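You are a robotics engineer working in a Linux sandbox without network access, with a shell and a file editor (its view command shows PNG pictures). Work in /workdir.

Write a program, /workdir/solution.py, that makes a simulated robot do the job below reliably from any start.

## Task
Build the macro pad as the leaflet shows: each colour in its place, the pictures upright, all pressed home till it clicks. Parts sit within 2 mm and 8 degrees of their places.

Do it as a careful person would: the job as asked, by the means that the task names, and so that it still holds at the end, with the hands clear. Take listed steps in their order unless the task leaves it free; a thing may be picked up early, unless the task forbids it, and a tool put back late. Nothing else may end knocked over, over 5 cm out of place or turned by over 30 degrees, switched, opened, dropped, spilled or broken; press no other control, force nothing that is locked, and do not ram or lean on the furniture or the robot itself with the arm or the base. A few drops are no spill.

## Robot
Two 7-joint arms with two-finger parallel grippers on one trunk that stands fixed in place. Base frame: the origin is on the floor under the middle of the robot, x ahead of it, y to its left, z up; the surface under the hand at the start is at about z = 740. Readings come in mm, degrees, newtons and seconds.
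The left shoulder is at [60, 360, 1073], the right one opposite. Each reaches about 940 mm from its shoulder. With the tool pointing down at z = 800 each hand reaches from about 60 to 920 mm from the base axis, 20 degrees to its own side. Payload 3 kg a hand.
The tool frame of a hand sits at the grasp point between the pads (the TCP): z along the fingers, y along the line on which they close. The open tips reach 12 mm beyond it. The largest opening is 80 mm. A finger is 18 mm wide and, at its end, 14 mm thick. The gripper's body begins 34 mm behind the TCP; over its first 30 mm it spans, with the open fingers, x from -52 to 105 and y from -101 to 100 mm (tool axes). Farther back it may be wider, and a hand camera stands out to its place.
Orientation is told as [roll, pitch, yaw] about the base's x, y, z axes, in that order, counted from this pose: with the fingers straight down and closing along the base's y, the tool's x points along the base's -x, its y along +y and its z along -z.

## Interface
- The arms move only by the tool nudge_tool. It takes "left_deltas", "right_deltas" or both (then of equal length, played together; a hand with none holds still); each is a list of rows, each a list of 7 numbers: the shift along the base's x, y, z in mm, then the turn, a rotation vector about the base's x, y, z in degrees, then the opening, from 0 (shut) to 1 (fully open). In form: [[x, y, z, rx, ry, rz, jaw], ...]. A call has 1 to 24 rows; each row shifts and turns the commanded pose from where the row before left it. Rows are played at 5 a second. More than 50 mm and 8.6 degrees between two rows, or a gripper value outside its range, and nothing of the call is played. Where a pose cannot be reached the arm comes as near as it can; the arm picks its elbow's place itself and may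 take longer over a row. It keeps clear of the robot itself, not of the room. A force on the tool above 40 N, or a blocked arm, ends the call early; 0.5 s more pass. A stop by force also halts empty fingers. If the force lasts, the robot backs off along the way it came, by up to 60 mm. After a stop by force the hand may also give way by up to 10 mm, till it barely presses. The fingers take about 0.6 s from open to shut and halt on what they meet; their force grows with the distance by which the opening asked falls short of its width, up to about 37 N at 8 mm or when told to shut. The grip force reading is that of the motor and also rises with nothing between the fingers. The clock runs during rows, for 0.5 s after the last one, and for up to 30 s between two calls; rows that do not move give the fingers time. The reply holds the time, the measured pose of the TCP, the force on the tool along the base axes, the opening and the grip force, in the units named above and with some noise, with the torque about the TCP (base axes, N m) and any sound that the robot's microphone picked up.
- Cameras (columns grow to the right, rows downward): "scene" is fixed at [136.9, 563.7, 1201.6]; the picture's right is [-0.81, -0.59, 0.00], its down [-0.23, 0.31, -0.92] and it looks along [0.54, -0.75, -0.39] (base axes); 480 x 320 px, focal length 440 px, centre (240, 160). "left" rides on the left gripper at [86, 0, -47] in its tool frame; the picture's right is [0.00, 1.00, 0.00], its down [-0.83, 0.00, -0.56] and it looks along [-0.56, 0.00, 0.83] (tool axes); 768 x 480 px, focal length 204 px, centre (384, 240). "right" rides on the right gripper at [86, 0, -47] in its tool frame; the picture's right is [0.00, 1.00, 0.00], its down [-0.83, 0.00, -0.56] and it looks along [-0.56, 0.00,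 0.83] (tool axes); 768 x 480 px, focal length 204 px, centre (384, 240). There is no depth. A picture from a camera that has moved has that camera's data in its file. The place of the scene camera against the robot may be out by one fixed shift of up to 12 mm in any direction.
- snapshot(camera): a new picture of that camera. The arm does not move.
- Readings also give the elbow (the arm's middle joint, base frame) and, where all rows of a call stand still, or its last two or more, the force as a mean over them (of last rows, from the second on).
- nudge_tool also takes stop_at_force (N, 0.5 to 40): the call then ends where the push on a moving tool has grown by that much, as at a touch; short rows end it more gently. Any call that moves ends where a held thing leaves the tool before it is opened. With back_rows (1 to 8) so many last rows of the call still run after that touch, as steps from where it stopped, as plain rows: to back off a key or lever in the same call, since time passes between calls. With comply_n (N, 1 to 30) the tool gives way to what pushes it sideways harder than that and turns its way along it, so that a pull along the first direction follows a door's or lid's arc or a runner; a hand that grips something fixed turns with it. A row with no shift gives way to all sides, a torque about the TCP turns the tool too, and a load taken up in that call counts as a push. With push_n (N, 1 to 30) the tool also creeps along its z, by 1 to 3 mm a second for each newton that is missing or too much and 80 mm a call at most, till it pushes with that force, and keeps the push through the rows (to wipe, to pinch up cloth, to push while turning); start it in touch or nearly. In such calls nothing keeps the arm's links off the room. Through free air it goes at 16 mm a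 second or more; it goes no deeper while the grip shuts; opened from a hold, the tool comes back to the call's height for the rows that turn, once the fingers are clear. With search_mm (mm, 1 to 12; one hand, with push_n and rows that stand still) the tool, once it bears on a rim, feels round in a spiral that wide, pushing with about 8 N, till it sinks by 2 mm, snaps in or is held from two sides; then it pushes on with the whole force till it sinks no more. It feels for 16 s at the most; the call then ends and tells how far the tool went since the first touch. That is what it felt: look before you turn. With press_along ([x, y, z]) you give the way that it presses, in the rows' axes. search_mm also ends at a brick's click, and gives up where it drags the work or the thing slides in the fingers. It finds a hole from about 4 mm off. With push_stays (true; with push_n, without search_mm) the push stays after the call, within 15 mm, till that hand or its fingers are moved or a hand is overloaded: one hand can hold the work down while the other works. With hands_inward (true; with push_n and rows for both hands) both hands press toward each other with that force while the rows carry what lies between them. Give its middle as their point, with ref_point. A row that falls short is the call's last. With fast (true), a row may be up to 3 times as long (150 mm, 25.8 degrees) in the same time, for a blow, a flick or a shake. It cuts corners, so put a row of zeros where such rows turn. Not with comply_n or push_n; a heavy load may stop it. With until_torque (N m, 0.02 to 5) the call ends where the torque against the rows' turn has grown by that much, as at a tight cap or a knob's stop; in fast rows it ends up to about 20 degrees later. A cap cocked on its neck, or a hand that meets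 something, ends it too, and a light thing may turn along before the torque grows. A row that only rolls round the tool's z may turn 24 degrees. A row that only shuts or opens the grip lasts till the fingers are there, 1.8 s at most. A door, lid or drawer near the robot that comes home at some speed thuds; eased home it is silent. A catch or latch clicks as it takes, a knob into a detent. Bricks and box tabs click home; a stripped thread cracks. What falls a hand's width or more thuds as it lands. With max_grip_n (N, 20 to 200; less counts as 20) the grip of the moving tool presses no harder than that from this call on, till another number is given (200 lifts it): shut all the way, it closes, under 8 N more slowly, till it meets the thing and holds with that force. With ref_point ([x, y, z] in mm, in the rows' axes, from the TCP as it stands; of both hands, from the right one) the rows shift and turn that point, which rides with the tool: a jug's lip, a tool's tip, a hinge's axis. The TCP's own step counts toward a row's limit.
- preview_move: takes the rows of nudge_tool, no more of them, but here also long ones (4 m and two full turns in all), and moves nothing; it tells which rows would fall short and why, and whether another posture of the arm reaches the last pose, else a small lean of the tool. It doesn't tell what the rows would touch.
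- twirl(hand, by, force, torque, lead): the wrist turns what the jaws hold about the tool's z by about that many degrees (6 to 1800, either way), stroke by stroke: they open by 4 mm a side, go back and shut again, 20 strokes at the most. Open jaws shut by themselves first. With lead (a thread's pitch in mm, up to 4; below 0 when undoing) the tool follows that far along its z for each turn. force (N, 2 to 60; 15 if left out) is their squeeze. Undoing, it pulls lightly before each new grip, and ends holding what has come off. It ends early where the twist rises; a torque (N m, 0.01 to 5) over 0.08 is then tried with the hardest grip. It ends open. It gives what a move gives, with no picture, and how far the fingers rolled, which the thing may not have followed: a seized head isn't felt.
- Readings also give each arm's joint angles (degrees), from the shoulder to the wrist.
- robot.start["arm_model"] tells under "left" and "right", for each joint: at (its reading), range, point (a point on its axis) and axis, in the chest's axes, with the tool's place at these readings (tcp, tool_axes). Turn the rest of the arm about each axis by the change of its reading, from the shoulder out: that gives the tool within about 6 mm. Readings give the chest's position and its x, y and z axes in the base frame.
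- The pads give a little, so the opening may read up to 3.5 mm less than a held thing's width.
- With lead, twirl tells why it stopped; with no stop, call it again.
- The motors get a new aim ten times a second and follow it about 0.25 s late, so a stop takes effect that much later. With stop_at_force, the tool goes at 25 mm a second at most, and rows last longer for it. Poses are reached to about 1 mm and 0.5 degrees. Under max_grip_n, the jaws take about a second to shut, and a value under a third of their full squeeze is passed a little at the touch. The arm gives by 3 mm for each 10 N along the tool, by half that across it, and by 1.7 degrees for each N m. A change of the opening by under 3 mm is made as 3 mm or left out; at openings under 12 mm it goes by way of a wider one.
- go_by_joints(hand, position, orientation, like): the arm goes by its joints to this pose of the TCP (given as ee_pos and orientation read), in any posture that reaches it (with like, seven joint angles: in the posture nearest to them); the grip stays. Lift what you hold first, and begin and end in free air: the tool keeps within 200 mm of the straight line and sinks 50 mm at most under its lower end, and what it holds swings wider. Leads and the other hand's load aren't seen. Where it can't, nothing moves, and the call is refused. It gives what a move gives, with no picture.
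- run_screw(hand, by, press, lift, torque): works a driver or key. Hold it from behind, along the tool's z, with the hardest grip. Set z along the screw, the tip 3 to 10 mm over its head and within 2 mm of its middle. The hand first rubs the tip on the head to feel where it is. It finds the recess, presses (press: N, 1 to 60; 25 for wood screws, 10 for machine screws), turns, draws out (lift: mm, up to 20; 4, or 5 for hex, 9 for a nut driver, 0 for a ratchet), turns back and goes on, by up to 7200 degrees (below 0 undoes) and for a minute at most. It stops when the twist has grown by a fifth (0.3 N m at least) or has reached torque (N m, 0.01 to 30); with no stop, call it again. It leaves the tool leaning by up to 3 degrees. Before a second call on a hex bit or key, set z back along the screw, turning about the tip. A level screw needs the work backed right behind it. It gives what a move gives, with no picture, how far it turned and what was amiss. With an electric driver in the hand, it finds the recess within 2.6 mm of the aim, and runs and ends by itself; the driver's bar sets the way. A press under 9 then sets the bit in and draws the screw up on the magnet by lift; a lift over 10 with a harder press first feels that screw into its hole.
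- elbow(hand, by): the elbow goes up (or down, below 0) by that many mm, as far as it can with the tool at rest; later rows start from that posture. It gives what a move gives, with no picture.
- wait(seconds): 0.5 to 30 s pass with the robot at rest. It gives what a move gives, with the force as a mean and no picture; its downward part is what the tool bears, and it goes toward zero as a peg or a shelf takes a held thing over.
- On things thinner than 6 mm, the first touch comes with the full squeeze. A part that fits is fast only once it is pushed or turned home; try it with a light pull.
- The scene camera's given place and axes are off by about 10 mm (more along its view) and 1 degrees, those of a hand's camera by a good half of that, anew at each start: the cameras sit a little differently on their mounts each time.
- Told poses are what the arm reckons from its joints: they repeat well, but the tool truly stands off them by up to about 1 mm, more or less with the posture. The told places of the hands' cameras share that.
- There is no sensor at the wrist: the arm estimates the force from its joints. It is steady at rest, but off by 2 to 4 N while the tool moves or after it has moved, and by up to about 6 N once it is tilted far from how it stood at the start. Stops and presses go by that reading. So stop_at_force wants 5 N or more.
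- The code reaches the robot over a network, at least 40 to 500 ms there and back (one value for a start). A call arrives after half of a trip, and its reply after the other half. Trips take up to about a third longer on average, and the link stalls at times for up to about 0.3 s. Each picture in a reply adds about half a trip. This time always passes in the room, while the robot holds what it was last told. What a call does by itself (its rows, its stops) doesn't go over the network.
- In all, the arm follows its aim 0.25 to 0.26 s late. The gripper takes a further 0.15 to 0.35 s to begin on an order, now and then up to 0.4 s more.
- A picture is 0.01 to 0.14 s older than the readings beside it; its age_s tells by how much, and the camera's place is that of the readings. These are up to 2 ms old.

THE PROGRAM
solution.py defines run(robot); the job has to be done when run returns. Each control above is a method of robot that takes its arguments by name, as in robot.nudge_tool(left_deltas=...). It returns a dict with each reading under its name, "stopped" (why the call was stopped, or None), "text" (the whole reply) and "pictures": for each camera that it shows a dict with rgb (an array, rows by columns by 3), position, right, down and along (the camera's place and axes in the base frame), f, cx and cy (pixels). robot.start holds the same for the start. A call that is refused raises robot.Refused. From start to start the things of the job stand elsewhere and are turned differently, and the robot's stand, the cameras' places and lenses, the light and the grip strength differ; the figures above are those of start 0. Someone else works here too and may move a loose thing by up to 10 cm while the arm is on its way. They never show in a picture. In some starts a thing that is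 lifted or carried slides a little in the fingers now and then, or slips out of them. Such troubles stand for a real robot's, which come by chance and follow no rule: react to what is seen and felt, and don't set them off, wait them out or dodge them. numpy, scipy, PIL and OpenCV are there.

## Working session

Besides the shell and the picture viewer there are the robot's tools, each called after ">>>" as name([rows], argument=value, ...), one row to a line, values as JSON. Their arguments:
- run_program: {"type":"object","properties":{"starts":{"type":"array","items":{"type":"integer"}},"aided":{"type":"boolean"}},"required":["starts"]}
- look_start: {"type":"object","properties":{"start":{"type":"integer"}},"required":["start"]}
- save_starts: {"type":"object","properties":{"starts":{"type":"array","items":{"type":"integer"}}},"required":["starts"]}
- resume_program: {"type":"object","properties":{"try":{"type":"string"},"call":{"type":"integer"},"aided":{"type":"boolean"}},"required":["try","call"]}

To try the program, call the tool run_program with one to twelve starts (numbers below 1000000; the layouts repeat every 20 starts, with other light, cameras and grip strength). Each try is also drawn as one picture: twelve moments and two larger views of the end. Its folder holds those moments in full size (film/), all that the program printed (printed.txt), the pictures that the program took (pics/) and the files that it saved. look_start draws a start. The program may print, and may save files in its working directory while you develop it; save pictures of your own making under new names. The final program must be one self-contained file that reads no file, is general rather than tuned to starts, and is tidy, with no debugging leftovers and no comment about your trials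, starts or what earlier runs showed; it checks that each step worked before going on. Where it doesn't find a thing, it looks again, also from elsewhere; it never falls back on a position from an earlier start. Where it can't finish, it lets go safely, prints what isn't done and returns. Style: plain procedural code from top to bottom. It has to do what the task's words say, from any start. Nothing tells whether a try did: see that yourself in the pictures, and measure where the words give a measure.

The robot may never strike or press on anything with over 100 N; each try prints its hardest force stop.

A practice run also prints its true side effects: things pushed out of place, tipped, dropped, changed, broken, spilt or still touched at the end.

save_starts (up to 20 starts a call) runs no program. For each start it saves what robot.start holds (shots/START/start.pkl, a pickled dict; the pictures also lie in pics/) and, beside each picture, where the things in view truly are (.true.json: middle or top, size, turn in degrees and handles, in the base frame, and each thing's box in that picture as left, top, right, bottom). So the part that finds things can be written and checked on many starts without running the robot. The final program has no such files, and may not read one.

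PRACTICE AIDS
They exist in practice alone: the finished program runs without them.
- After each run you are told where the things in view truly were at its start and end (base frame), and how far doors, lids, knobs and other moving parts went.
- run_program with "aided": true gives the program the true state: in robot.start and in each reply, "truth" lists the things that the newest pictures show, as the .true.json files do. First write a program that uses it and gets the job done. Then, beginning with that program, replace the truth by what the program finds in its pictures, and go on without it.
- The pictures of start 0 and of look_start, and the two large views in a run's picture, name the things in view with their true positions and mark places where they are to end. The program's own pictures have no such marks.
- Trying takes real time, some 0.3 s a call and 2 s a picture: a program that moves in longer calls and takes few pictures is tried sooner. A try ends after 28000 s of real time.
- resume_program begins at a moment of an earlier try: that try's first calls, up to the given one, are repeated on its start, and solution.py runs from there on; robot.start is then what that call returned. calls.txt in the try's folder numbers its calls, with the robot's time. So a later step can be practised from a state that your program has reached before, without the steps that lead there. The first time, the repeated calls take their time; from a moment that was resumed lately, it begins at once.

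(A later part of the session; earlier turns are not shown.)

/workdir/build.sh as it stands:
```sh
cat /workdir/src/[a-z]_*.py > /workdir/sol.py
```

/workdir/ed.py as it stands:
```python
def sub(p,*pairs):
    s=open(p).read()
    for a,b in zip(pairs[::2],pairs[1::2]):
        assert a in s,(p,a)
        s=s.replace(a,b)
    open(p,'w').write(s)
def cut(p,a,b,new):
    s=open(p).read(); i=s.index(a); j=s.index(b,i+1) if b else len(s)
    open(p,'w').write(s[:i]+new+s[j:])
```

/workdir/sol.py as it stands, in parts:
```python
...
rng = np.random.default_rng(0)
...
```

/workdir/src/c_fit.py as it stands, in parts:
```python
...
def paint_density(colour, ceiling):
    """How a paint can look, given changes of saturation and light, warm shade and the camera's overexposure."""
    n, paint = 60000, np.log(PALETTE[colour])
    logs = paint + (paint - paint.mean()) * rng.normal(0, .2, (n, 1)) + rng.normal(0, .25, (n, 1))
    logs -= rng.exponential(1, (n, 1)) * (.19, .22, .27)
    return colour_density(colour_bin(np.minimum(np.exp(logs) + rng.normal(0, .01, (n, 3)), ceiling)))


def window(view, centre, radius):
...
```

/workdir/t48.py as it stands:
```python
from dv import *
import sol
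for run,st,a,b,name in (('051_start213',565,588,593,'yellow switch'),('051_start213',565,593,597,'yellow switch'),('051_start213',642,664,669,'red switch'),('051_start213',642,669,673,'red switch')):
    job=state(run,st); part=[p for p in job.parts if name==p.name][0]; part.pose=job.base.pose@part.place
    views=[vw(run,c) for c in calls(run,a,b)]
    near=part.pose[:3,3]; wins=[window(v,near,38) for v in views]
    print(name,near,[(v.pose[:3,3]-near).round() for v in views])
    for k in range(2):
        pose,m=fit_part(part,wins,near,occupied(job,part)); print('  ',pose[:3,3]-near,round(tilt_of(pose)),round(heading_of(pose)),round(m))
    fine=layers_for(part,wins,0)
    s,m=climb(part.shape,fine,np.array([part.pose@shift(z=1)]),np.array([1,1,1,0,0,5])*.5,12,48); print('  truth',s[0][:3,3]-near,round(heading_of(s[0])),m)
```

```bash
cd /workdir && cat src/a_head.py src/b_models.py && sed -n 1,20p src/c_fit.py
```

```text
"""Builds the macro pad: board, plate, switches, keycaps and knob, each pressed home.

The hand cameras are first calibrated on the ring printed on the pad's base. Things are then located
by fitting small solid models to pairs of pictures. Each part goes through one loop: look at it, then
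press it home if it sits on its place, carry it there if it can be taken squarely, or else turn it
over on a free patch of the table.

Lengths are in mm, angles in degrees and forces in N. Poses are 4 x 4 matrices in the robot's base frame.
"""
from contextlib import suppress
from functools import lru_cache
from itertools import product
from types import SimpleNamespace

import cv2
import numpy as np
from numpy.linalg import inv, lstsq, norm
from scipy.ndimage import gaussian_filter, maximum_filter
from scipy.optimize import least_squares, linear_sum_assignment
from scipy.spatial.transform import Rotation

# The leaflet's plan in the pad's frame (x toward the knob, y to the top of the pictures): place, switch,
# keycap and picture. This order leaves the most room for the fingers between the keys.
PLAN = [((14, 15), 'blue', 'white', 'bell'), ((14, -15), 'purple', 'black', 'flash'),
        ((-16, 15), 'yellow', 'teal', 'camera'), ((-16, -15), 'white', 'pink', 'heart'),
        ((-46, 15), 'red', 'orange', 'play'), ((-46, -15), 'green', 'red', 'microphone')]
KNOB_AT = (46, 0)
POSTS = [(-64, 21), (-64, -21), (65, 12), (65, -12)]
TABLE = 740
TABLE_EDGE = 250

# Colours as multiples of the grey of the mat that the kit lies on.
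PALETTE = {
    'red': (1.03, .4, .36), 'yellow': (1.26, 1.01, .34), 'blue': (.37, .52, .87), 'green': (.45, .8, .49),
    'white': (1.25, 1.2, 1.14), 'purple': (.69, .47, .86), 'orange': (1.25, .67, .29), 'teal': (.32, .75, .73),
    'pink': (1.12, .68, .8), 'black': (.33, .33, .33), 'steel': (1.55, 1.52, 1.54), 'brass': (1.4, 1.07, .42),
    'slate': (.5, .49, .57), 'laminate': (.37, .67, .47), 'grey': (1, 1, 1), 'dim': (.55, .55, .55),
    'wood': (1.34, 1.13, .86), 'paper': (1.2, 1.15, 1.1),
}
SYMBOLS = {
    'play': [(-2.9, 4.4), (-2.9, -4.4), (4.4, 0)],
    'camera': [(-5.1, 2.3), (-5.1, -2.3), (-4.5, -2.9), (1.3, -2.9), (1.9, -2.3), (1.9, -.5), (5.3, -3),
               (5.3, 3), (1.9, .5), (1.9, 2.3), (1.3, 2.9), (-4.5, 2.9)],
    'bell': [(0, 4.6), (-1.8, 3.8), (-2.6, 1.6), (-4.5, -2.6), (-.6, -2.6), (-1.1, -3.7), (0, -4.7),
             (1.1, -3.7), (.6, -2.6), (4.5, -2.6), (2.6, 1.6), (1.8, 3.8)],
    'microphone': [(0, 5.1), (-1.4, 4.5), (-2, 3.1), (-2, .1), (-.7, -1.6), (-.7, -3.9), (-3.1, -3.9),
                   (-3.1, -5.4), (3.1, -5.4), (3.1, -3.9), (.7, -3.9), (.7, -1.6), (2, .1), (2, 3.1), (1.4, 4.5)],
    'heart': [(0, 2.9), (-1.2, 4), (-3, 4.1), (-4.6, 2.7), (-4.5, .6), (0, -4.7), (4.5, .6), (4.6, 2.7),
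              (3, 4.1), (1.2, 4)],
    'flash': [(1.9, 5.68), (-4.03, -.9), (-.66, -.87), (-1.9, -5.68), (4.03, 1.17), (.66, 1.13)],
}

# Per kind of part. rests: tilts at which it lies still. spins: turns about its axis at which it can be
# gripped. same: turns that leave it unchanged. width, waist: size and height of the gripped faces.
# depths: how far the finger tips may pass the waist. top: height of the face that is pressed.
# proud: how far it stands above its place before it clicks; the board only rests on the posts.
# lead_in: the force that it may take to slide into place. core: its middle's least gap to what it lies on.
KINDS = {
    'board': SimpleNamespace(rests=(0,), spins=(0, 180), same=(0,), width=58, waist=-.8,
                             depths=(2.3, 1.5), top=0, proud=0, lead_in=9),
    'plate': SimpleNamespace(rests=(0,), spins=(0, 180), same=(0,), width=58, waist=-2,
                             depths=(3.3, 2.3, 1, -.3), top=0, proud=1.3, lead_in=9),
    'switch': SimpleNamespace(rests=(0, 31, 74, 98, 124, 140), spins=range(0, 360, 90), same=range(0, 360, 90),
                              width=15, waist=1.5, depths=(4, 2.6, 1.5), top=9, proud=1.3, lead_in=7, core=-.5),
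    'cap': SimpleNamespace(rests=(0, 92, 112, 180), spins=range(0, 360, 90), same=(0,), width=18, waist=-2.5,
                           depths=(4, 2.5, 1.5, .7, 0), top=5.5, proud=1.2, lead_in=7, core=2),
    'knob': SimpleNamespace(rests=(0, 85, 180), spins=range(0, 360, 30), same=range(0, 360, 30), width=22,
                            waist=2, depths=(4, 2.5, 1, 0), top=8.5, proud=1.2, lead_in=16, core=5),
}
FLAT = ('mat', 'base', 'board', 'plate')
LEVELS = TABLE + np.array([0, 8, 15, 23, 31, 38, 48])

SIDE = {'left': 1, 'right': -1}
DOWN = np.diag([-1., 1, -1, 1])
RIGHTS_ITSELF = 40
TIP = 12
LENS = np.array([86, 0, -47])
GRIP = 20
LOOKOUTS = (600, 40), (570, 160), (560, -100), (500, 0)
# For a close look: the hand's pitch, and how far its fingers stand beyond the thing.
STANCES = (0, 55), (0, 25), (15, 55), (30, 55), (-20, 20)
STEEP_STANCES = (0, 55), (15, 55), (30, 55)
rng = np.random.default_rng(0)


# ---------------------------------------------------------------- geometry

def shift(x=0, y=0, z=0):
    pose = np.eye(4)
    pose[:3, 3] = x, y, z
    return pose


def turn(roll=0, pitch=0, yaw=0):
    pose = np.eye(4)
    pose[:3, :3] = Rotation.from_euler('xyz', [roll, pitch, yaw], degrees=True).as_matrix()
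    return pose


def nudged(poses, steps):
    """The poses, each shifted by steps[:3] and turned about its origin by the rotation vector steps[3:]."""
    out = np.broadcast_to(poses, steps.shape[:-1] + (4, 4)).copy()
    turns = Rotation.from_rotvec(steps[..., 3:].reshape(-1, 3), degrees=True).as_matrix()
    out[..., :3, :3] = turns.reshape(steps.shape[:-1] + (3, 3)) @ out[..., :3, :3]
    out[..., :3, 3] += steps[..., :3]
    return out


def apply(pose, points):
    return np.asarray(points, float) @ pose[:3, :3].T + pose[:3, 3]


def unit(vectors):
    return vectors / np.maximum(norm(vectors, axis=-1, keepdims=True), 1e-9)


def lattice(*axes):
    return np.array(list(product(*axes)), float)


def tilt_of(poses):
    return np.degrees(np.arccos(np.clip(poses[..., 2, 2], -1, 1)))


def heading_of(pose):
    return np.degrees(np.arctan2(-pose[0, 1], pose[1, 1]))


def level(pose, height):
    return shift(*pose[:2, 3], height) @ turn(yaw=heading_of(pose))


def distance(a, b):
    return norm(a[:3, 3] - b[:3, 3])


def angle(a, b):
    return np.degrees(np.arccos(np.clip(((a[:3, :3] * b[:3, :3]).sum() - 1) / 2, -1, 1)))


# ---------------------------------------------------------------- models of the things

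def polygon(radius, sides=4, at=(0, 0), stretch=(0, 0)):
    a = (np.arange(sides) + .5) * 2 * np.pi / sides
    ring = np.c_[np.cos(a), np.sin(a)]
    return ring * radius / np.cos(np.pi / sides) + np.sign(ring) * stretch + at


def solid(profile, sides=4, at=(0, 0), stretch=(0, 0)):
    """A stack of polygons; the profile lists (radius, height, colour of the band that follows)."""
    return SimpleNamespace(profile=profile, sides=sides, at=at, stretch=stretch)


def slab(length, width, low, high, colour, at=(0, 0), sides=4):
    r = min(length, width) / 2
    return solid([(0, low, colour), (r, low, colour), (r, high, colour), (0, high, None)],
                 sides, at, (length / 2 - r, width / 2 - r))


def drawing(kind, symbol=None):
    """Solids and printed outlines of a thing. Flat things have their origin on top, parts in the middle."""
    keys = [key[0] for key in PLAN]
    post_holes = [(polygon(2.7, 12, at), 0, 'dim') for at in POSTS]
    if kind == 'mat':
        strips = [slab(122, 22, 0, 7, 'dim', (178, y)) for y in (22, 68)]
        rails = [slab(8, 40, 0, 13, 'dim', at) for at in product((-225, -165), (-52, 46))]
        return [slab(570, 220, -8, 0, 'grey')] + strips + rails, []
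    if kind == 'base':
        body = solid([(0, -12, 'slate'), (35, -12, 'slate'), (35, -1.2, 'slate'), (33.8, 0, 'slate'), (0, 0, None)],
                     stretch=(41, 0))
        posts = [slab(d, d, 0, z, 'brass', at, 6) for at in POSTS for d, z in ((8.6, 4), (4.4, 12))]
        return [body] + posts, [(polygon(13.2, 24, KNOB_AT), 0, 'orange'), (polygon(9.9, 24, KNOB_AT), 0, 'slate')]
    if kind == 'board':
        encoder = [slab(12, 12, 0, 6.5, 'steel', KNOB_AT), slab(6, 6, 6.5, 24.4, 'steel', KNOB_AT, 10)]
        prints = [(polygon(r, 4, at), 0, ink) for at in keys for r, ink in ((7.3, 'white'), (6.7, 'laminate'))]
        return [slab(140, 58, -1.6, 0, 'laminate')] + encoder, prints + post_holes
    if kind == 'plate':
        holes = [(polygon(7.05, 4, at), 0, 'dim') for at in keys + [KNOB_AT]]
        return [slab(140, 58, -1.5, 0, 'brass')], holes + post_holes
    if kind == 'switch':
        housing = solid([(0, -6, 'black'), (6, -6, 'black'), (6.95, -3.6, 'black'), (6.95, -1.1, 'body'),
                         (7.7, -1.1, 'body'), (7.25, 3.2, 'body'), (5.7, 5.5, 'body'), (3.3, 5.5, 'black'),
                         (0, 5.5, None)])
        pin = solid([(0, -9, 'black'), (1, -9, 'black'), (1.9, -8, 'black'), (1.9, -6, None)], 10)
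        return [housing, pin, slab(4, 1.2, 5.5, 9, 'body'), slab(1.2, 4, 5.5, 9, 'body')], []
    if kind == 'cap':
        shell = solid([(0, 0, 'body'), (2.3, 0, 'body'), (2.3, -3.5, 'body'), (8, -3.5, 'body'), (8, -5.5, 'body'),
                       (8.9, -5.5, 'body'), (8.8, .9, 'body'), (7, 5.5, 'body'), (0, 5.5, None)])
        return [shell], [(SYMBOLS[symbol], 5.5, 'black' if symbol in ('heart', 'bell') else 'white')]
    return [solid([(0, 0, 'black'), (3.2, 0, 'black'), (3.2, -8.5, 'body'), (10.7, -8.5, 'knurl'),
                   (10.7, 4.6, 'body'), (11, 4.6, 'body'), (10.6, 8.5, 'body'), (0, 8.5, None)], 24)], []


def rings_of(body):
    return [np.c_[polygon(r, body.sides, body.at, body.stretch), np.full(body.sides, z)] for r, z, _ in body.profile]


def inside(solids, points):
    hit = np.zeros(points.shape[:-1], bool)
    for body in solids:
        outline = np.array([band[:2] for band in body.profile], float)
        outline = np.vstack([(0, outline[0, 1]), outline, (0, outline[-1, 1])])
        low = outline[:, 1].min() - .2
        section = np.zeros((int(np.ptp(outline[:, 1]) * 10) + 6, int(outline[:, 0].max() * 10) + 4), np.uint8)
        cv2.fillPoly(section, [np.round((outline - (0, low)) * 10).astype(np.int32)], 1)
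        x, y = (np.abs(points[..., i] - body.at[i]) - body.stretch[i] for i in (0, 1))
        radius = np.maximum(x, y) if body.sides == 4 else np.hypot(x, y)
        hit |= section[np.clip((points[..., 2] - low) * 10 + .5, 0, section.shape[0] - 1).astype(int),
                       np.clip(radius * 10 + .5, 0, section.shape[1] - 1).astype(int)] > 0
    return hit


def faces_and_edges(solids, prints):
    faces, edges = [], []
    for body in solids:
        rings, below = rings_of(body), None
        for a, b, (_, _, colour) in zip(rings, rings[1:], body.profile):
            a2, b2 = np.roll(a, -1, 0), np.roll(b, -1, 0)
            normal = unit(np.cross(b2 - a, b - a2))
            for k in range(body.sides):
                faces.append((a[k], a2[k], b[k], b2[k], normal[k], colour))
                edges.append((a[k], b[k], normal[k], normal[k - 1], .3 * (colour == 'knurl')))
                if below:
                    edges.append((a[k], a2[k], normal[k], below[0][k], colour != below[1]))
            below = normal, colour
    up = np.array([0, 0, 1.])
    for outline, z, _ in prints:
        ring = np.c_[outline, np.full(len(outline), z)]
        edges += [(a, b, up, up, 1) for a, b in zip(ring, np.roll(ring, -1, 0))]
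    return faces, [edge for edge in edges if edge[4] or edge[2] @ edge[3] < .999]


def direction_bin(d):
    slope = np.arctan2(d[..., 2], np.hypot(d[..., 0], d[..., 1])) / np.pi + .5
    heading = np.arctan2(d[..., 1], d[..., 0]) / (2 * np.pi) + .5
    return np.minimum(slope * 18, 17).astype(int) * 24 + np.minimum(heading * 24, 23).astype(int)


@lru_cache(None)
def model(kind, symbol=None):
    """Points spread over a thing's faces and edges, with how much each shows from every direction."""
    solids, prints = drawing(kind, symbol)
    faces, edges = faces_and_edges(solids, prints)
    slope, heading = (lattice(np.arange(-85, 90, 10), np.arange(-172.5, 180, 15)) * np.pi / 180).T
    sights = np.c_[np.cos(slope) * np.cos(heading), np.cos(slope) * np.sin(heading), np.sin(slope)]
    areas = np.array([norm(np.cross(f[3] - f[0], f[2] - f[1])) / 2 for f in faces])
    lengths = np.array([norm(e[1] - e[0]) for e in edges])
    samples = []
    for i in range(1600):
        sizes = lengths if i % 2 else areas
        ends = np.cumsum(sizes)
        at = (i // 2 * .6180339887) % 1 * ends[-1]
        k = np.searchsorted(ends, at, 'right')
        u = (ends[k] - at) / sizes[k]
        if i % 2:
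            a, b, n1, n2, marked = edges[k]
            facing = (sights @ n1 > 0) * 1 + (sights @ n2 > 0)
            strength = np.choose(facing, [0, 1, max(marked, .5 * (n1 @ n2 < .95))])
            weight = 2.5 * ends[-1] * strength * norm(np.cross(sights, unit(b - a)), axis=1)
            samples.append((a + u * (b - a), unit(n1 + n2), unit(b - a), None, weight))
            continue
        a, a2, b, b2, normal, colour = faces[k]
        w1, w2 = norm(a2 - a), norm(b2 - b)
        v = u if abs(w1 - w2) < 1e-6 else (np.sqrt(w1 ** 2 + u * (w2 ** 2 - w1 ** 2)) - w1) / (w2 - w1)
        across = (i // 2 * .7548776662) % 1
        point = (1 - v) * (a + across * (a2 - a)) + v * (b + across * (b2 - b))
        weight = ends[-1] * np.maximum(sights @ normal, 0) * (kind not in FLAT)
        for outline, z, ink in prints:
            if abs(point[2] - z) < .01 and cv2.pointPolygonTest(np.float32(outline), tuple(point[:2]), False) > 0:
                colour, weight = ink, 3 * weight
        samples.append((point, normal, np.zeros(3), colour, weight))
    points, normals, tangents, colours, weights = zip(*samples)
    points, weights = np.float32(points), np.float32(weights).T.copy()
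    for reach in (0, .4, .8, 1.5, 2.5, 4, 6, 8, 11):
        weights[inside(solids, np.float32(points + .15 * np.array(normals) + reach * sights[:, None]))] = 0
    names = sorted(set(colours) - {None})
    corners = [np.vstack(rings_of(body)) for body in solids]
    return SimpleNamespace(points=points, tangents=np.float32(tangents), weights=weights, colours=names,
                           layers=np.array([8 + names.index(c) if c else -1 for c in colours]),
                           corners=np.unique(np.vstack(corners).round(3), axis=0),
                           boxes=[(shift(*(c.max(0) + c.min(0)) / 2), np.ptp(c, axis=0) / 2) for c in corners])


def new_thing(name, kind, colour=None, symbol=None, place=(0, 0, 0)):
    return SimpleNamespace(name=name, kind=kind, colour=colour, symbol=symbol, shape=model(kind, symbol),
                           place=shift(*place), pose=None, stock=None, home=False, legible=symbol != 'flash')


def list_parts():
    """The parts in the leaflet's order, each with its place in the pad's frame."""
    parts = [new_thing('circuit board', 'board', place=(0, 0, 5.6)),
             new_thing('switch plate', 'plate', place=(0, 0, 10.8))]
    parts += [new_thing(f'{colour} switch', 'switch', colour, place=(*at, 12)) for at, colour, _, _ in PLAN]
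    parts += [new_thing(f'{colour} {symbol} keycap', 'cap', colour, symbol, (*at, 22.5))
              for at, _, colour, symbol in PLAN]
    return parts + [new_thing('volume knob', 'knob', 'steel', place=(*KNOB_AT, 25.5))]


# ---------------------------------------------------------------- fitting models to pictures

def project(view, points):
    q = (np.asarray(points) - view.pose[:3, 3]) @ view.pose[:3, :3]
    return q[..., :2] / np.maximum(q[..., 2:], 1) * view.focal + view.centre


def colour_bin(rgb):
    r, g, b = np.moveaxis(np.log(np.maximum(rgb, 0) + .06), -1, 0)
    cell = np.stack([(r - g) / .04 + 32, (b - g) / .04 + 40, (r + g + b) / .36 + 22])
    return np.ravel_multi_index(cell.astype(int), (70, 64, 30), mode='clip')


def colour_density(bins):
    counts = np.bincount(bins.ravel(), minlength=70 * 64 * 30).reshape(70, 64, 30)
    return gaussian_filter(np.float32(counts / bins.size), .8, truncate=3).ravel()


@lru_cache(None)
def paint_density(colour, ceiling):
```

```bash
cd /workdir && sed -n 56,400p src/c_fit.py; cat t36.py
```

```text
def layers_for(thing, wins, blur):
    """Each window with its edge and colour evidence, blurred by so many mm and stacked into one image."""
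    colours = [thing.colour if c in ('body', 'knurl') else c for c in thing.shape.colours]
    stacks = []
    for win in wins:
        layers = win.edges + [evidence(win, c) for c in colours]
        if blur:
            size = 2 * int(blur * win.scale * .7 + .5) + 1
            layers[:8] = [cv2.dilate(a, np.ones((size, size))) for a in layers[:8]]
            layers = [cv2.GaussianBlur(a, (0, 0), blur * win.scale) for a in layers]
        stacks.append((win, np.vstack([np.pad(a, 1) for a in layers])))
    return stacks


def merits(shape, stacks, seeds, poses, count):
    """How well the pictures support each of poses[i], all near seeds[i], judged by count model points."""
    points, total = shape.points[:count], 0
    homogeneous = np.float32(np.c_[points, np.ones(count)].T)
    for win, stack in stacks:
        eye = np.float32(np.einsum('sji,sj->si', seeds[:, :3, :3], win.eye - seeds[:, :3, 3]))
        weight = shape.weights[direction_bin(eye[:, None] - points), np.arange(count)]
        camera = np.float32(win.matrix @ seeds)
        q, t = camera @ homogeneous, camera[:, :, :3] @ shape.tangents[:count].T
        slant = np.arctan2(t[:, 1] * q[:, 2] - q[:, 1] * t[:, 2], t[:, 0] * q[:, 2] - q[:, 0] * t[:, 2])
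        layer = np.where(shape.layers[:count] < 0, np.round(slant * (8 / np.pi)) % 8, shape.layers[:count])
        q = np.float32(win.matrix @ poses) @ homogeneous
        depth, height = np.maximum(q[:, :, 2], 1), win.bins.shape[0] + 2
        u = q[:, :, 0] / depth
        v = np.clip(q[:, :, 1] / depth, 0, height - 1) + np.float32(layer * height)[:, None]
        found = cv2.remap(stack, u.reshape(-1, count), v.reshape(-1, count), cv2.INTER_LINEAR).reshape(u.shape)
        total = total + (found @ weight[:, :, None])[..., 0]
    sunk = TABLE - 1 - poses[..., 2, 3] - (poses[..., 2, :3] @ shape.corners.T).min(-1)
    overturned = np.clip(.5 - poses[..., 2, 2], 0, None)
    return total * 2 / count / len(stacks) - 30 * sunk.clip(0) - 35 * overturned


def climb(shape, stacks, seeds, spread, rounds, tries, count=1600):
    """Improves all seeds at once by random search with a self-adapting spread; returns the best first."""
    cover = np.tile(np.diag(np.square(spread) + 1e-12), (len(seeds), 1, 1))
    share = np.log(tries // 4 + .5) - np.log(np.arange(1, tries // 4 + 1))
    share /= share.sum()
    for _ in range(rounds):
        steps = rng.normal(size=(len(seeds), tries // 2, 6)) @ np.linalg.cholesky(cover).transpose(0, 2, 1)
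        steps = np.concatenate([steps, -steps], 1)
        order = np.argsort(-merits(shape, stacks, seeds, nudged(seeds[:, None], steps), count), 1)
        best = np.take_along_axis(steps, order[:, :tries // 4, None], 1)
        seeds = nudged(seeds, share @ best)
        cover = .4 * cover + .6 * np.einsum('k,ski,skj->sij', share, best, best)
    merit = merits(shape, stacks, seeds, seeds[:, None], count)[:, 0]
    order = np.argsort(-merit)
    return seeds[order], merit[order]


@lru_cache(None)
def attitudes(kind, resting):
    """Orientations to start from: those in which a part lies on a level surface, or all."""
    period = {'switch': 90, 'cap': 360, 'knob': 1}[kind]
    if resting:
        return np.array([turn(yaw=heading) @ turn(pitch=tilt) @ turn(yaw=spin) for tilt in KINDS[kind].rests
                         for heading in range(0, 360 if tilt % 180 else period, 10)
                         for spin in range(0, period if tilt % 180 else 1, 90)])
    rings = [(tilt, round(20 * np.sin(np.radians(tilt)))) for tilt in range(18, 180, 18)]
    return np.array([turn(yaw=360 * k / n) @ turn(pitch=tilt) @ turn(yaw=spin)
                     for tilt, n in rings for k in range(n) for spin in range(0, period, 18)])


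def settled(kind, tilts):
    """The tilts at which a part comes to rest when it is set down at these."""
    rests = np.array(KINDS[kind].rests)
    return rests[np.abs(np.subtract.outer(tilts, rests)).argmin(-1)]


def at_rest(kind, pose):
    return abs(settled(kind, tilt_of(pose)) - tilt_of(pose)) < 1


def leaders(poses, n, taken):
    """The first n distinct poses of each band of tilt; those within the room that is taken come last."""
    bands = {}
    poses = poses[np.argsort(gaps(taken, poses[:, :3, 3]).min(0) < 0, kind='stable')]
    for pose, band in zip(poses, np.digitize(tilt_of(poses), (15, 52, 86, 105, 132))):
        rivals = bands.setdefault(band, [])
        if len(rivals) < n and all(distance(pose, r) > 2 or angle(pose, r) > 14 for r in rivals):
            rivals.append(pose)
    return np.concatenate(list(bands.values()))


def blob_centres(wins, colour, near):
    """For each height over the table, where near that spot the colour shows most; and how strongly."""
    steps = np.arange(-16, 17)
    grid = lattice(TABLE + np.arange(64), near[0] + steps, near[1] + steps, [1])[:, (1, 2, 0, 3)].reshape(64, -1, 4)
    total = 0
    for win in wins:
        blob = cv2.GaussianBlur(evidence(win, colour).clip(0), (0, 0), 5 * win.scale)
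        q = grid @ win.matrix.T
        total = total + cv2.remap(blob, np.float32(q[..., :2] / q[..., 2:] - 1), None, cv2.INTER_LINEAR)
    return grid[np.arange(len(grid)), total.argmax(1), :3], total.max() / len(wins)


def fit_part(part, wins, near, taken):
    """Pose and merit of a small part. A leaning pose must fit clearly better than the best resting one."""
    shape, found = part.shape, []
    centres, _ = blob_centres(wins, part.colour, near)
    coarse, medium, fine = (layers_for(part, wins, blur) for blur in (1, .4, 0))
    for resting in (True, False):
        seeds = attitudes(part.kind, resting)
        heights = np.add.outer(LEVELS - TABLE, -(seeds[:, 2, :3] @ shape.corners.T).min(1))
        seeds = np.tile(seeds, (len(LEVELS), 1, 1))
        seeds[:, :3, 3] = centres[np.int32(heights.ravel() + .5)]
        if part.colour == 'steel':  # Its colour hardly tells where its middle is.
            seeds = np.concatenate([shift(*at) @ seeds for at in lattice(*[range(-16, 17, 8)] * 2)])
        spread = np.array([1, 1, 1, 0, 0, 5] if resting else [1, 1, 1, 5, 5, 5])
        seeds, _ = climb(shape, coarse, seeds, spread, 0, 4, 160)
        seeds, _ = climb(shape, coarse, leaders(seeds, 24, taken), spread * 1.5, 4, 16, 300)
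        seeds, _ = climb(shape, medium, leaders(seeds, 5, taken), spread * .8, 6, 24, 500)
        seeds = leaders(seeds, 1, taken)
        if part.pose is not None and resting == at_rest(part.kind, part.pose):
            seeds = np.concatenate([seeds, [part.pose]])
        if part.kind == 'cap':
            seeds = np.concatenate([seeds @ turn(yaw=spin) for spin in (0, 90, 180, 270)])
        seeds, _ = climb(shape, fine, seeds, spread * .5, 5, 32, 800)
        seeds, merit = climb(shape, fine, seeds[:3], spread * .25, 10, 48)
        merit[gaps(taken, seeds[:, :3, 3]).min(0) < 0] = 0
        found.append((seeds[merit.argmax()], merit.max()))
    return found[int(found[1][1] > found[0][1] + 90)]


def fit_flat(thing, views, guesses, lean=0):
    """Pose of a flat thing within some mm of one of the guesses, and the mean strength of its edges there."""
    radius = norm(thing.shape.corners, axis=1).max()
    wins = [window(view, guesses[0][:3, 3], 1.2 * radius) for view in views]
    spread = np.array([1, 1, 1, lean, lean, 75 / radius])
    seeds = np.concatenate([nudged(guess, rng.normal(size=(6, 6)) * spread * 1.5) for guess in guesses])
    for blur, keep in ((1.5, None), (.6, 12), (0, 3)):
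        stacks = layers_for(thing, wins, blur)
        seeds, merit = climb(thing.shape, stacks, seeds[:keep], spread * (blur + .25), 10, 24)
    for _, stack in stacks:
        stack.fill(1)
    return seeds[0], merit[0] / max(merits(thing.shape, stacks, seeds[:1], seeds[:1, None], 1600)[0, 0], 1)


def fit_loose_flat(part, views, before):
    """The same for a board or plate that may have fallen, and so may lie elsewhere, reversed or aslant."""
    fits = [fit_flat(part, views, [level(before, before[2, 3])])]
    if fits[0][1] < 1.1:
        fits.append(find_flat(part, views, before[:3, 3], 190))
        starts = [pose @ turn(yaw=yaw) for pose in (before, fits[1][0]) for yaw in (0, 180)]
        slants = [start @ turn(roll, pitch) for start in starts for roll, pitch in lattice((-12, 0, 12), (-7, 0, 7))]
        pose, strength = fit_flat(part, views, [fit_flat(part, views, slants, 1.5)[0]], 1.5)
        fits.append((pose, .9 * strength))
    return max(fits, key=lambda fit: fit[1])


def flash_vote(view, pose):
    """About 1 if the flash stands as in pose and -1 if on its head: its waist is a little off its middle."""
    x, y = np.meshgrid(np.arange(-56, 57) / 8, np.arange(-56, 57) / 8)
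    outline = np.float32(SYMBOLS['flash'])
    depth = np.reshape([cv2.pointPolygonTest(outline, point, True) for point in zip(x.flat, y.flat)], x.shape)
    ink = gaussian_filter(np.clip(depth * 8 + .5, 0, 1), 3)
    even, odd = (ink + ink[::-1, ::-1]) / 2, (ink - ink[::-1, ::-1]) / 2
    dy, dx = np.gradient(even, 1 / 8)
    near = np.maximum(depth, depth[::-1, ::-1]) > -1.2
    plane = np.c_[x[near], y[near], np.ones(near.sum())]
    blurs = np.transpose([term[near] for term in (*np.gradient(dx), np.gradient(dy)[0], even * (1 - even))])
    terms = np.c_[even[near], odd[near], dx[near, None] * plane, dy[near, None] * plane, plane, blurs]
    grey, warp = gaussian_filter(view.image.mean(2), .7), np.diag([1, 1, KINDS['cap'].top])
    for _ in range(8):
        uv = np.float32(project(view, apply(pose, plane @ warp.T)))
        fit, misfit = lstsq(terms, cv2.remap(grey, uv[None], None, cv2.INTER_CUBIC)[0], rcond=None)[:2]
        if fit[0] < .1:
            return 0
        warp[:2] -= fit[2:8].reshape(2, 3) / fit[0]
    return np.clip(fit[1] / fit[0], -2, 2) if misfit[0] < len(terms) * (.1 * fit[0]) ** 2 else 0


# ---------------------------------------------------------------- views from above

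def plane_points(frame, half, step):
    x, y = np.meshgrid(*(np.arange(-h, h + step / 2, step) for h in half))
    return apply(frame, np.dstack([x, y, 0 * x]))


def top_view(view, frame, half, step):
    """A view mapped onto the frame's x-y plane, with a weight that favours steep, unhidden sight."""
    points = plane_points(frame, half, step)
    uv = np.float32(project(view, points))
    steep = unit(view.pose[:3, 3] - points)[..., 2] ** 8
    return (cv2.remap(view.image, uv, None, cv2.INTER_LINEAR, borderMode=cv2.BORDER_REPLICATE),
            np.float32(steep * (cv2.remap(view.free, uv, None, cv2.INTER_LINEAR) > .99)))


def mosaic(views, frame, half, step):
    layers = [top_view(view, frame, half, step) for view in views]
    total = sum(weight for _, weight in layers)
    image = sum(image * weight[..., None] for image, weight in layers) / (total[..., None] + 1e-12)
    image[total == 0] = np.median(image[total > 0], 0) if total.any() else 1
    return image


def sketch(kind, ground, step):
    """How a flat thing looks from above, with a margin of the ground it lies on."""
    solids, prints = drawing(kind)
    half = np.ceil((np.abs(model(kind).corners[:, :2]).max(0) + 8) / step).astype(int)
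    image = np.full((*(8 * half[::-1] + 4), 3), PALETTE[ground], np.float32)
    shapes = [(np.vstack(rings_of(body))[:, :2], body.profile[0][2]) for body in solids]
    for outline, colour in shapes + [(outline, ink) for outline, _, ink in prints]:
        corners = np.int32(np.round((np.array(outline) / step + half) * 4 + 1.5))
        cv2.fillConvexPoly(image, cv2.convexHull(corners), PALETTE[colour])
    return cv2.resize(image, None, fx=.25, fy=.25, interpolation=cv2.INTER_AREA)


def match_from_above(views, template, frame, half, step, headings):
    """The pose within the frame's plane at which the template fits best, and the correlation there."""
    image = np.log(mosaic(views, frame, (half, half), step) + .15)
    template, middle = np.log(template + .15), (len(image) - 1) / 2
    mix = np.float32(3 * np.eye(3) - 2 / 3)
    image, template = (cv2.GaussianBlur(a @ mix, (0, 0), .8) for a in (image, template))
    best = None, -1
    for heading in headings:
        turned = cv2.warpAffine(image, cv2.getRotationMatrix2D((middle, middle), float(heading), 1), image.shape[:2],
                                borderMode=cv2.BORDER_REPLICATE)
        _, fit, _, corner = cv2.minMaxLoc(cv2.matchTemplate(turned, template, cv2.TM_CCOEFF_NORMED))
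        if fit > best[1]:
            at = (corner + (np.array(template.shape[1::-1]) - 1) / 2 - middle) * step
            best = frame @ turn(yaw=heading) @ shift(*at), fit
    return best


def spot_flat(views, kind, around, half):
    """Rough pose of a flat thing that lies any way round near a point, and the correlation there."""
    step, ground = (4, 'wood') if kind == 'mat' else (2, 'grey')
    rough, fine = sketch(kind, ground, step), sketch(kind, ground, step / 2)
    pose, _ = match_from_above(views, rough, shift(*around), half, step, range(0, 360, 6))
    matches = [match_from_above(views, fine, shift(z=z) @ pose, (max(rough.shape) / 2 + 16) * step, step / 2,
                                np.arange(-12, 12.1, 1)) for z in ((0,) if kind == 'mat' else (-12, 0, 12, 24))]
    return max(matches, key=lambda match: match[1])


def find_flat(thing, views, around, half):
    pose, _ = spot_flat(views, thing.kind, around, half)
    return fit_flat(thing, views, [pose, pose @ turn(yaw=180)])


def find_leaflet(views, mat):
    """Frame on the leaflet's lower edge, y pointing away from the robot: where wood gives way to paper."""
    best, strongest = None, -np.inf
    for heading in range(-110, -69):
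        frame = shift(mat[0, 3] + 215, mat[1, 3], TABLE) @ turn(yaw=heading)
        image = np.log(mosaic(views, frame, (400, 84), 2) + .1)
        warmth = image[..., 0] - image[..., 2]
        wood = np.percentile(warmth, 75)
        paper = np.clip((wood - warmth) / .25, 0, 1) * (warmth > wood - .6)
        edge = cv2.blur(paper[6:] - paper[:-6], (211, 3), borderType=cv2.BORDER_CONSTANT)
        row, column = np.unravel_index(edge.argmax(), edge.shape)
        if edge.max() > strongest:
            best, strongest = frame @ shift(2 * column - 400, 2 * row - 78), edge.max()
    return best if strongest > .3 else shift(mat[0, 3] + 170, mat[1, 3], TABLE) @ turn(yaw=-90)


def oddness(views, mat):
    """Points all over the work area, and how much each differs from its surroundings in all four directions."""
    half = int(mat[0, 3] + 240 - TABLE_EDGE) // 2, 440
    frame = shift(TABLE_EDGE + half[0], mat[1, 3], TABLE + 11)
    total, weights = 0, 1e-4
    for view in views:
        image, weight = top_view(view, frame, half, 2)
        image = cv2.GaussianBlur(np.log(image + .15), (0, 0), .6)
        contrast = np.min([np.median([norm(image - np.roll(image, way * n, axis), axis=2) for n in (10, 14, 18)], 0)
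                           for way in (1, -1) for axis in (0, 1)], 0)
        total, weights = total + weight * contrast.clip(0, .6), weights + weight
    return plane_points(frame, half, 2)[10:-10, 10:-10], (total / weights)[10:-10, 10:-10]


import sys,re,os
from dv import *
import sol
from multiprocessing import Pool
def one(a):
    run,st,c,name,pos,tilt,true,tt,m=a
    j=state(run,st); part=[p for p in j.parts if p.name==name][0]; cs=calls(run,c-6,c)[-2:]
    if len(cs)<2: return None
    if part.pose is not None and norm(part.pose[:3,3]-pos)>6: part.pose=None
    p,mm=fit_part(part,[window(vw(run,k),pos,38) for k in cs],pos,occupied(j,part))
    cen=apply(p,(part.shape.corners.max(0)+part.shape.corners.min(0))/2)
    return run,c,name,'old m',m,'t',tilt,'new m',round(mm),'t',round(tilt_of(p)),'true t',tt,'d',(p[:3,3]-pos).round(1)
if __name__=='__main__':
    todo=[]
    for f in sorted(glob.glob('runs/03[3-9]*/log.txt')+glob.glob('runs/0[4-9]*/log.txt')):
        run=f.split('/')[1]; st=None
        for l in open(f):
            m=re.match(r' *(\d+) +\d+ install',l)
            if m: st=int(m[1])
            m=re.search(r'^ *(\d+) .*examine True (.*?) \[(.*?)\] h(\S+) t(\d+) on_place (\w+) off .*\| err \[(.*?)\] yaw (\S+) tilt (\d+) m(\S+)',l)
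            if m and st and re.search(sys.argv[1],l) and os.path.exists(f'runs/{run}/state_{st}.pkl') and 'start55' not in run:
                pos=np.array(m[3].split(),float); todo.append((run,st,int(m[1]),m[2],pos,int(m[5]),None,int(m[9]),int(m[10])))
    todo=todo[::int(sys.argv[2])]; print(len(todo)); dm=[]
    with Pool(2) as p:
        for r in p.imap(one,todo):
            if not r: continue
            dm.append(r[8]-r[4])
            if norm(r[-1])>1 or abs(r[6]-r[10])>4 or r[8]<r[4]-40: print(*r)
    print(np.percentile(dm,[0,10,50,90,100]))
```

```bash
cd /workdir && python3 - <<'E'
from ed import *
sub('src/c_fit.py','''    logs -= rng.exponential(1, (n, 1)) * (.19, .22, .27)
''','''    logs -= rng.exponential(1, (n, 1)) * (.19, .22, .27)
    if paint[2] < paint.max() - .4:  # Light thrown back by the brass plate deepens these paints.
        logs -= rng.random((n, 1)) ** 6 * (0, .1, .7)
''')
E
sh build.sh; nproc; time python3 t48.py
```

```text
2
yellow switch [694.9  35.9 772. ] [array([-43., -74.,  64.]), array([ 37., -73.,  63.])]
   [-0.1  0.2  0.5] 0 -87 139
   [-0.1  0.2  0.5] 0 -87 139
  truth [-0.1  0.2  0.5] -87 [138.7]
yellow switch [694.9  35.9 772. ] [array([-73.,  43.,  63.]), array([-74., -37.,  64.])]
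   [0.3 0.1 0.6] 0 3 255
   [0.3 0.1 0.6] 0 3 254
  truth [0.1 0.2 0.7] -87 [235.3]
red switch [695.2  65.9 772. ] [array([ 36., -74.,  65.]), array([-45., -74.,  63.])]
   [-0.5 -0.   0.6] 0 90 237
   [-0.4  0.   0.6] 0 90 238
  truth [-0.4 -0.   0.6] -90 [234.3]
red switch [695.2  65.9 772. ] [array([-73.,  43.,  64.]), array([-74., -37.,  63.])]
   [-0.3  0.1  0.8] 0 0 326
   [-0.3  0.1  0.8] 0 0 327
  truth [-0.2  0.1  0.8] -90 [321.4]
real	0m8.019s
user	0m8.409s
sys	0m0.418s
```

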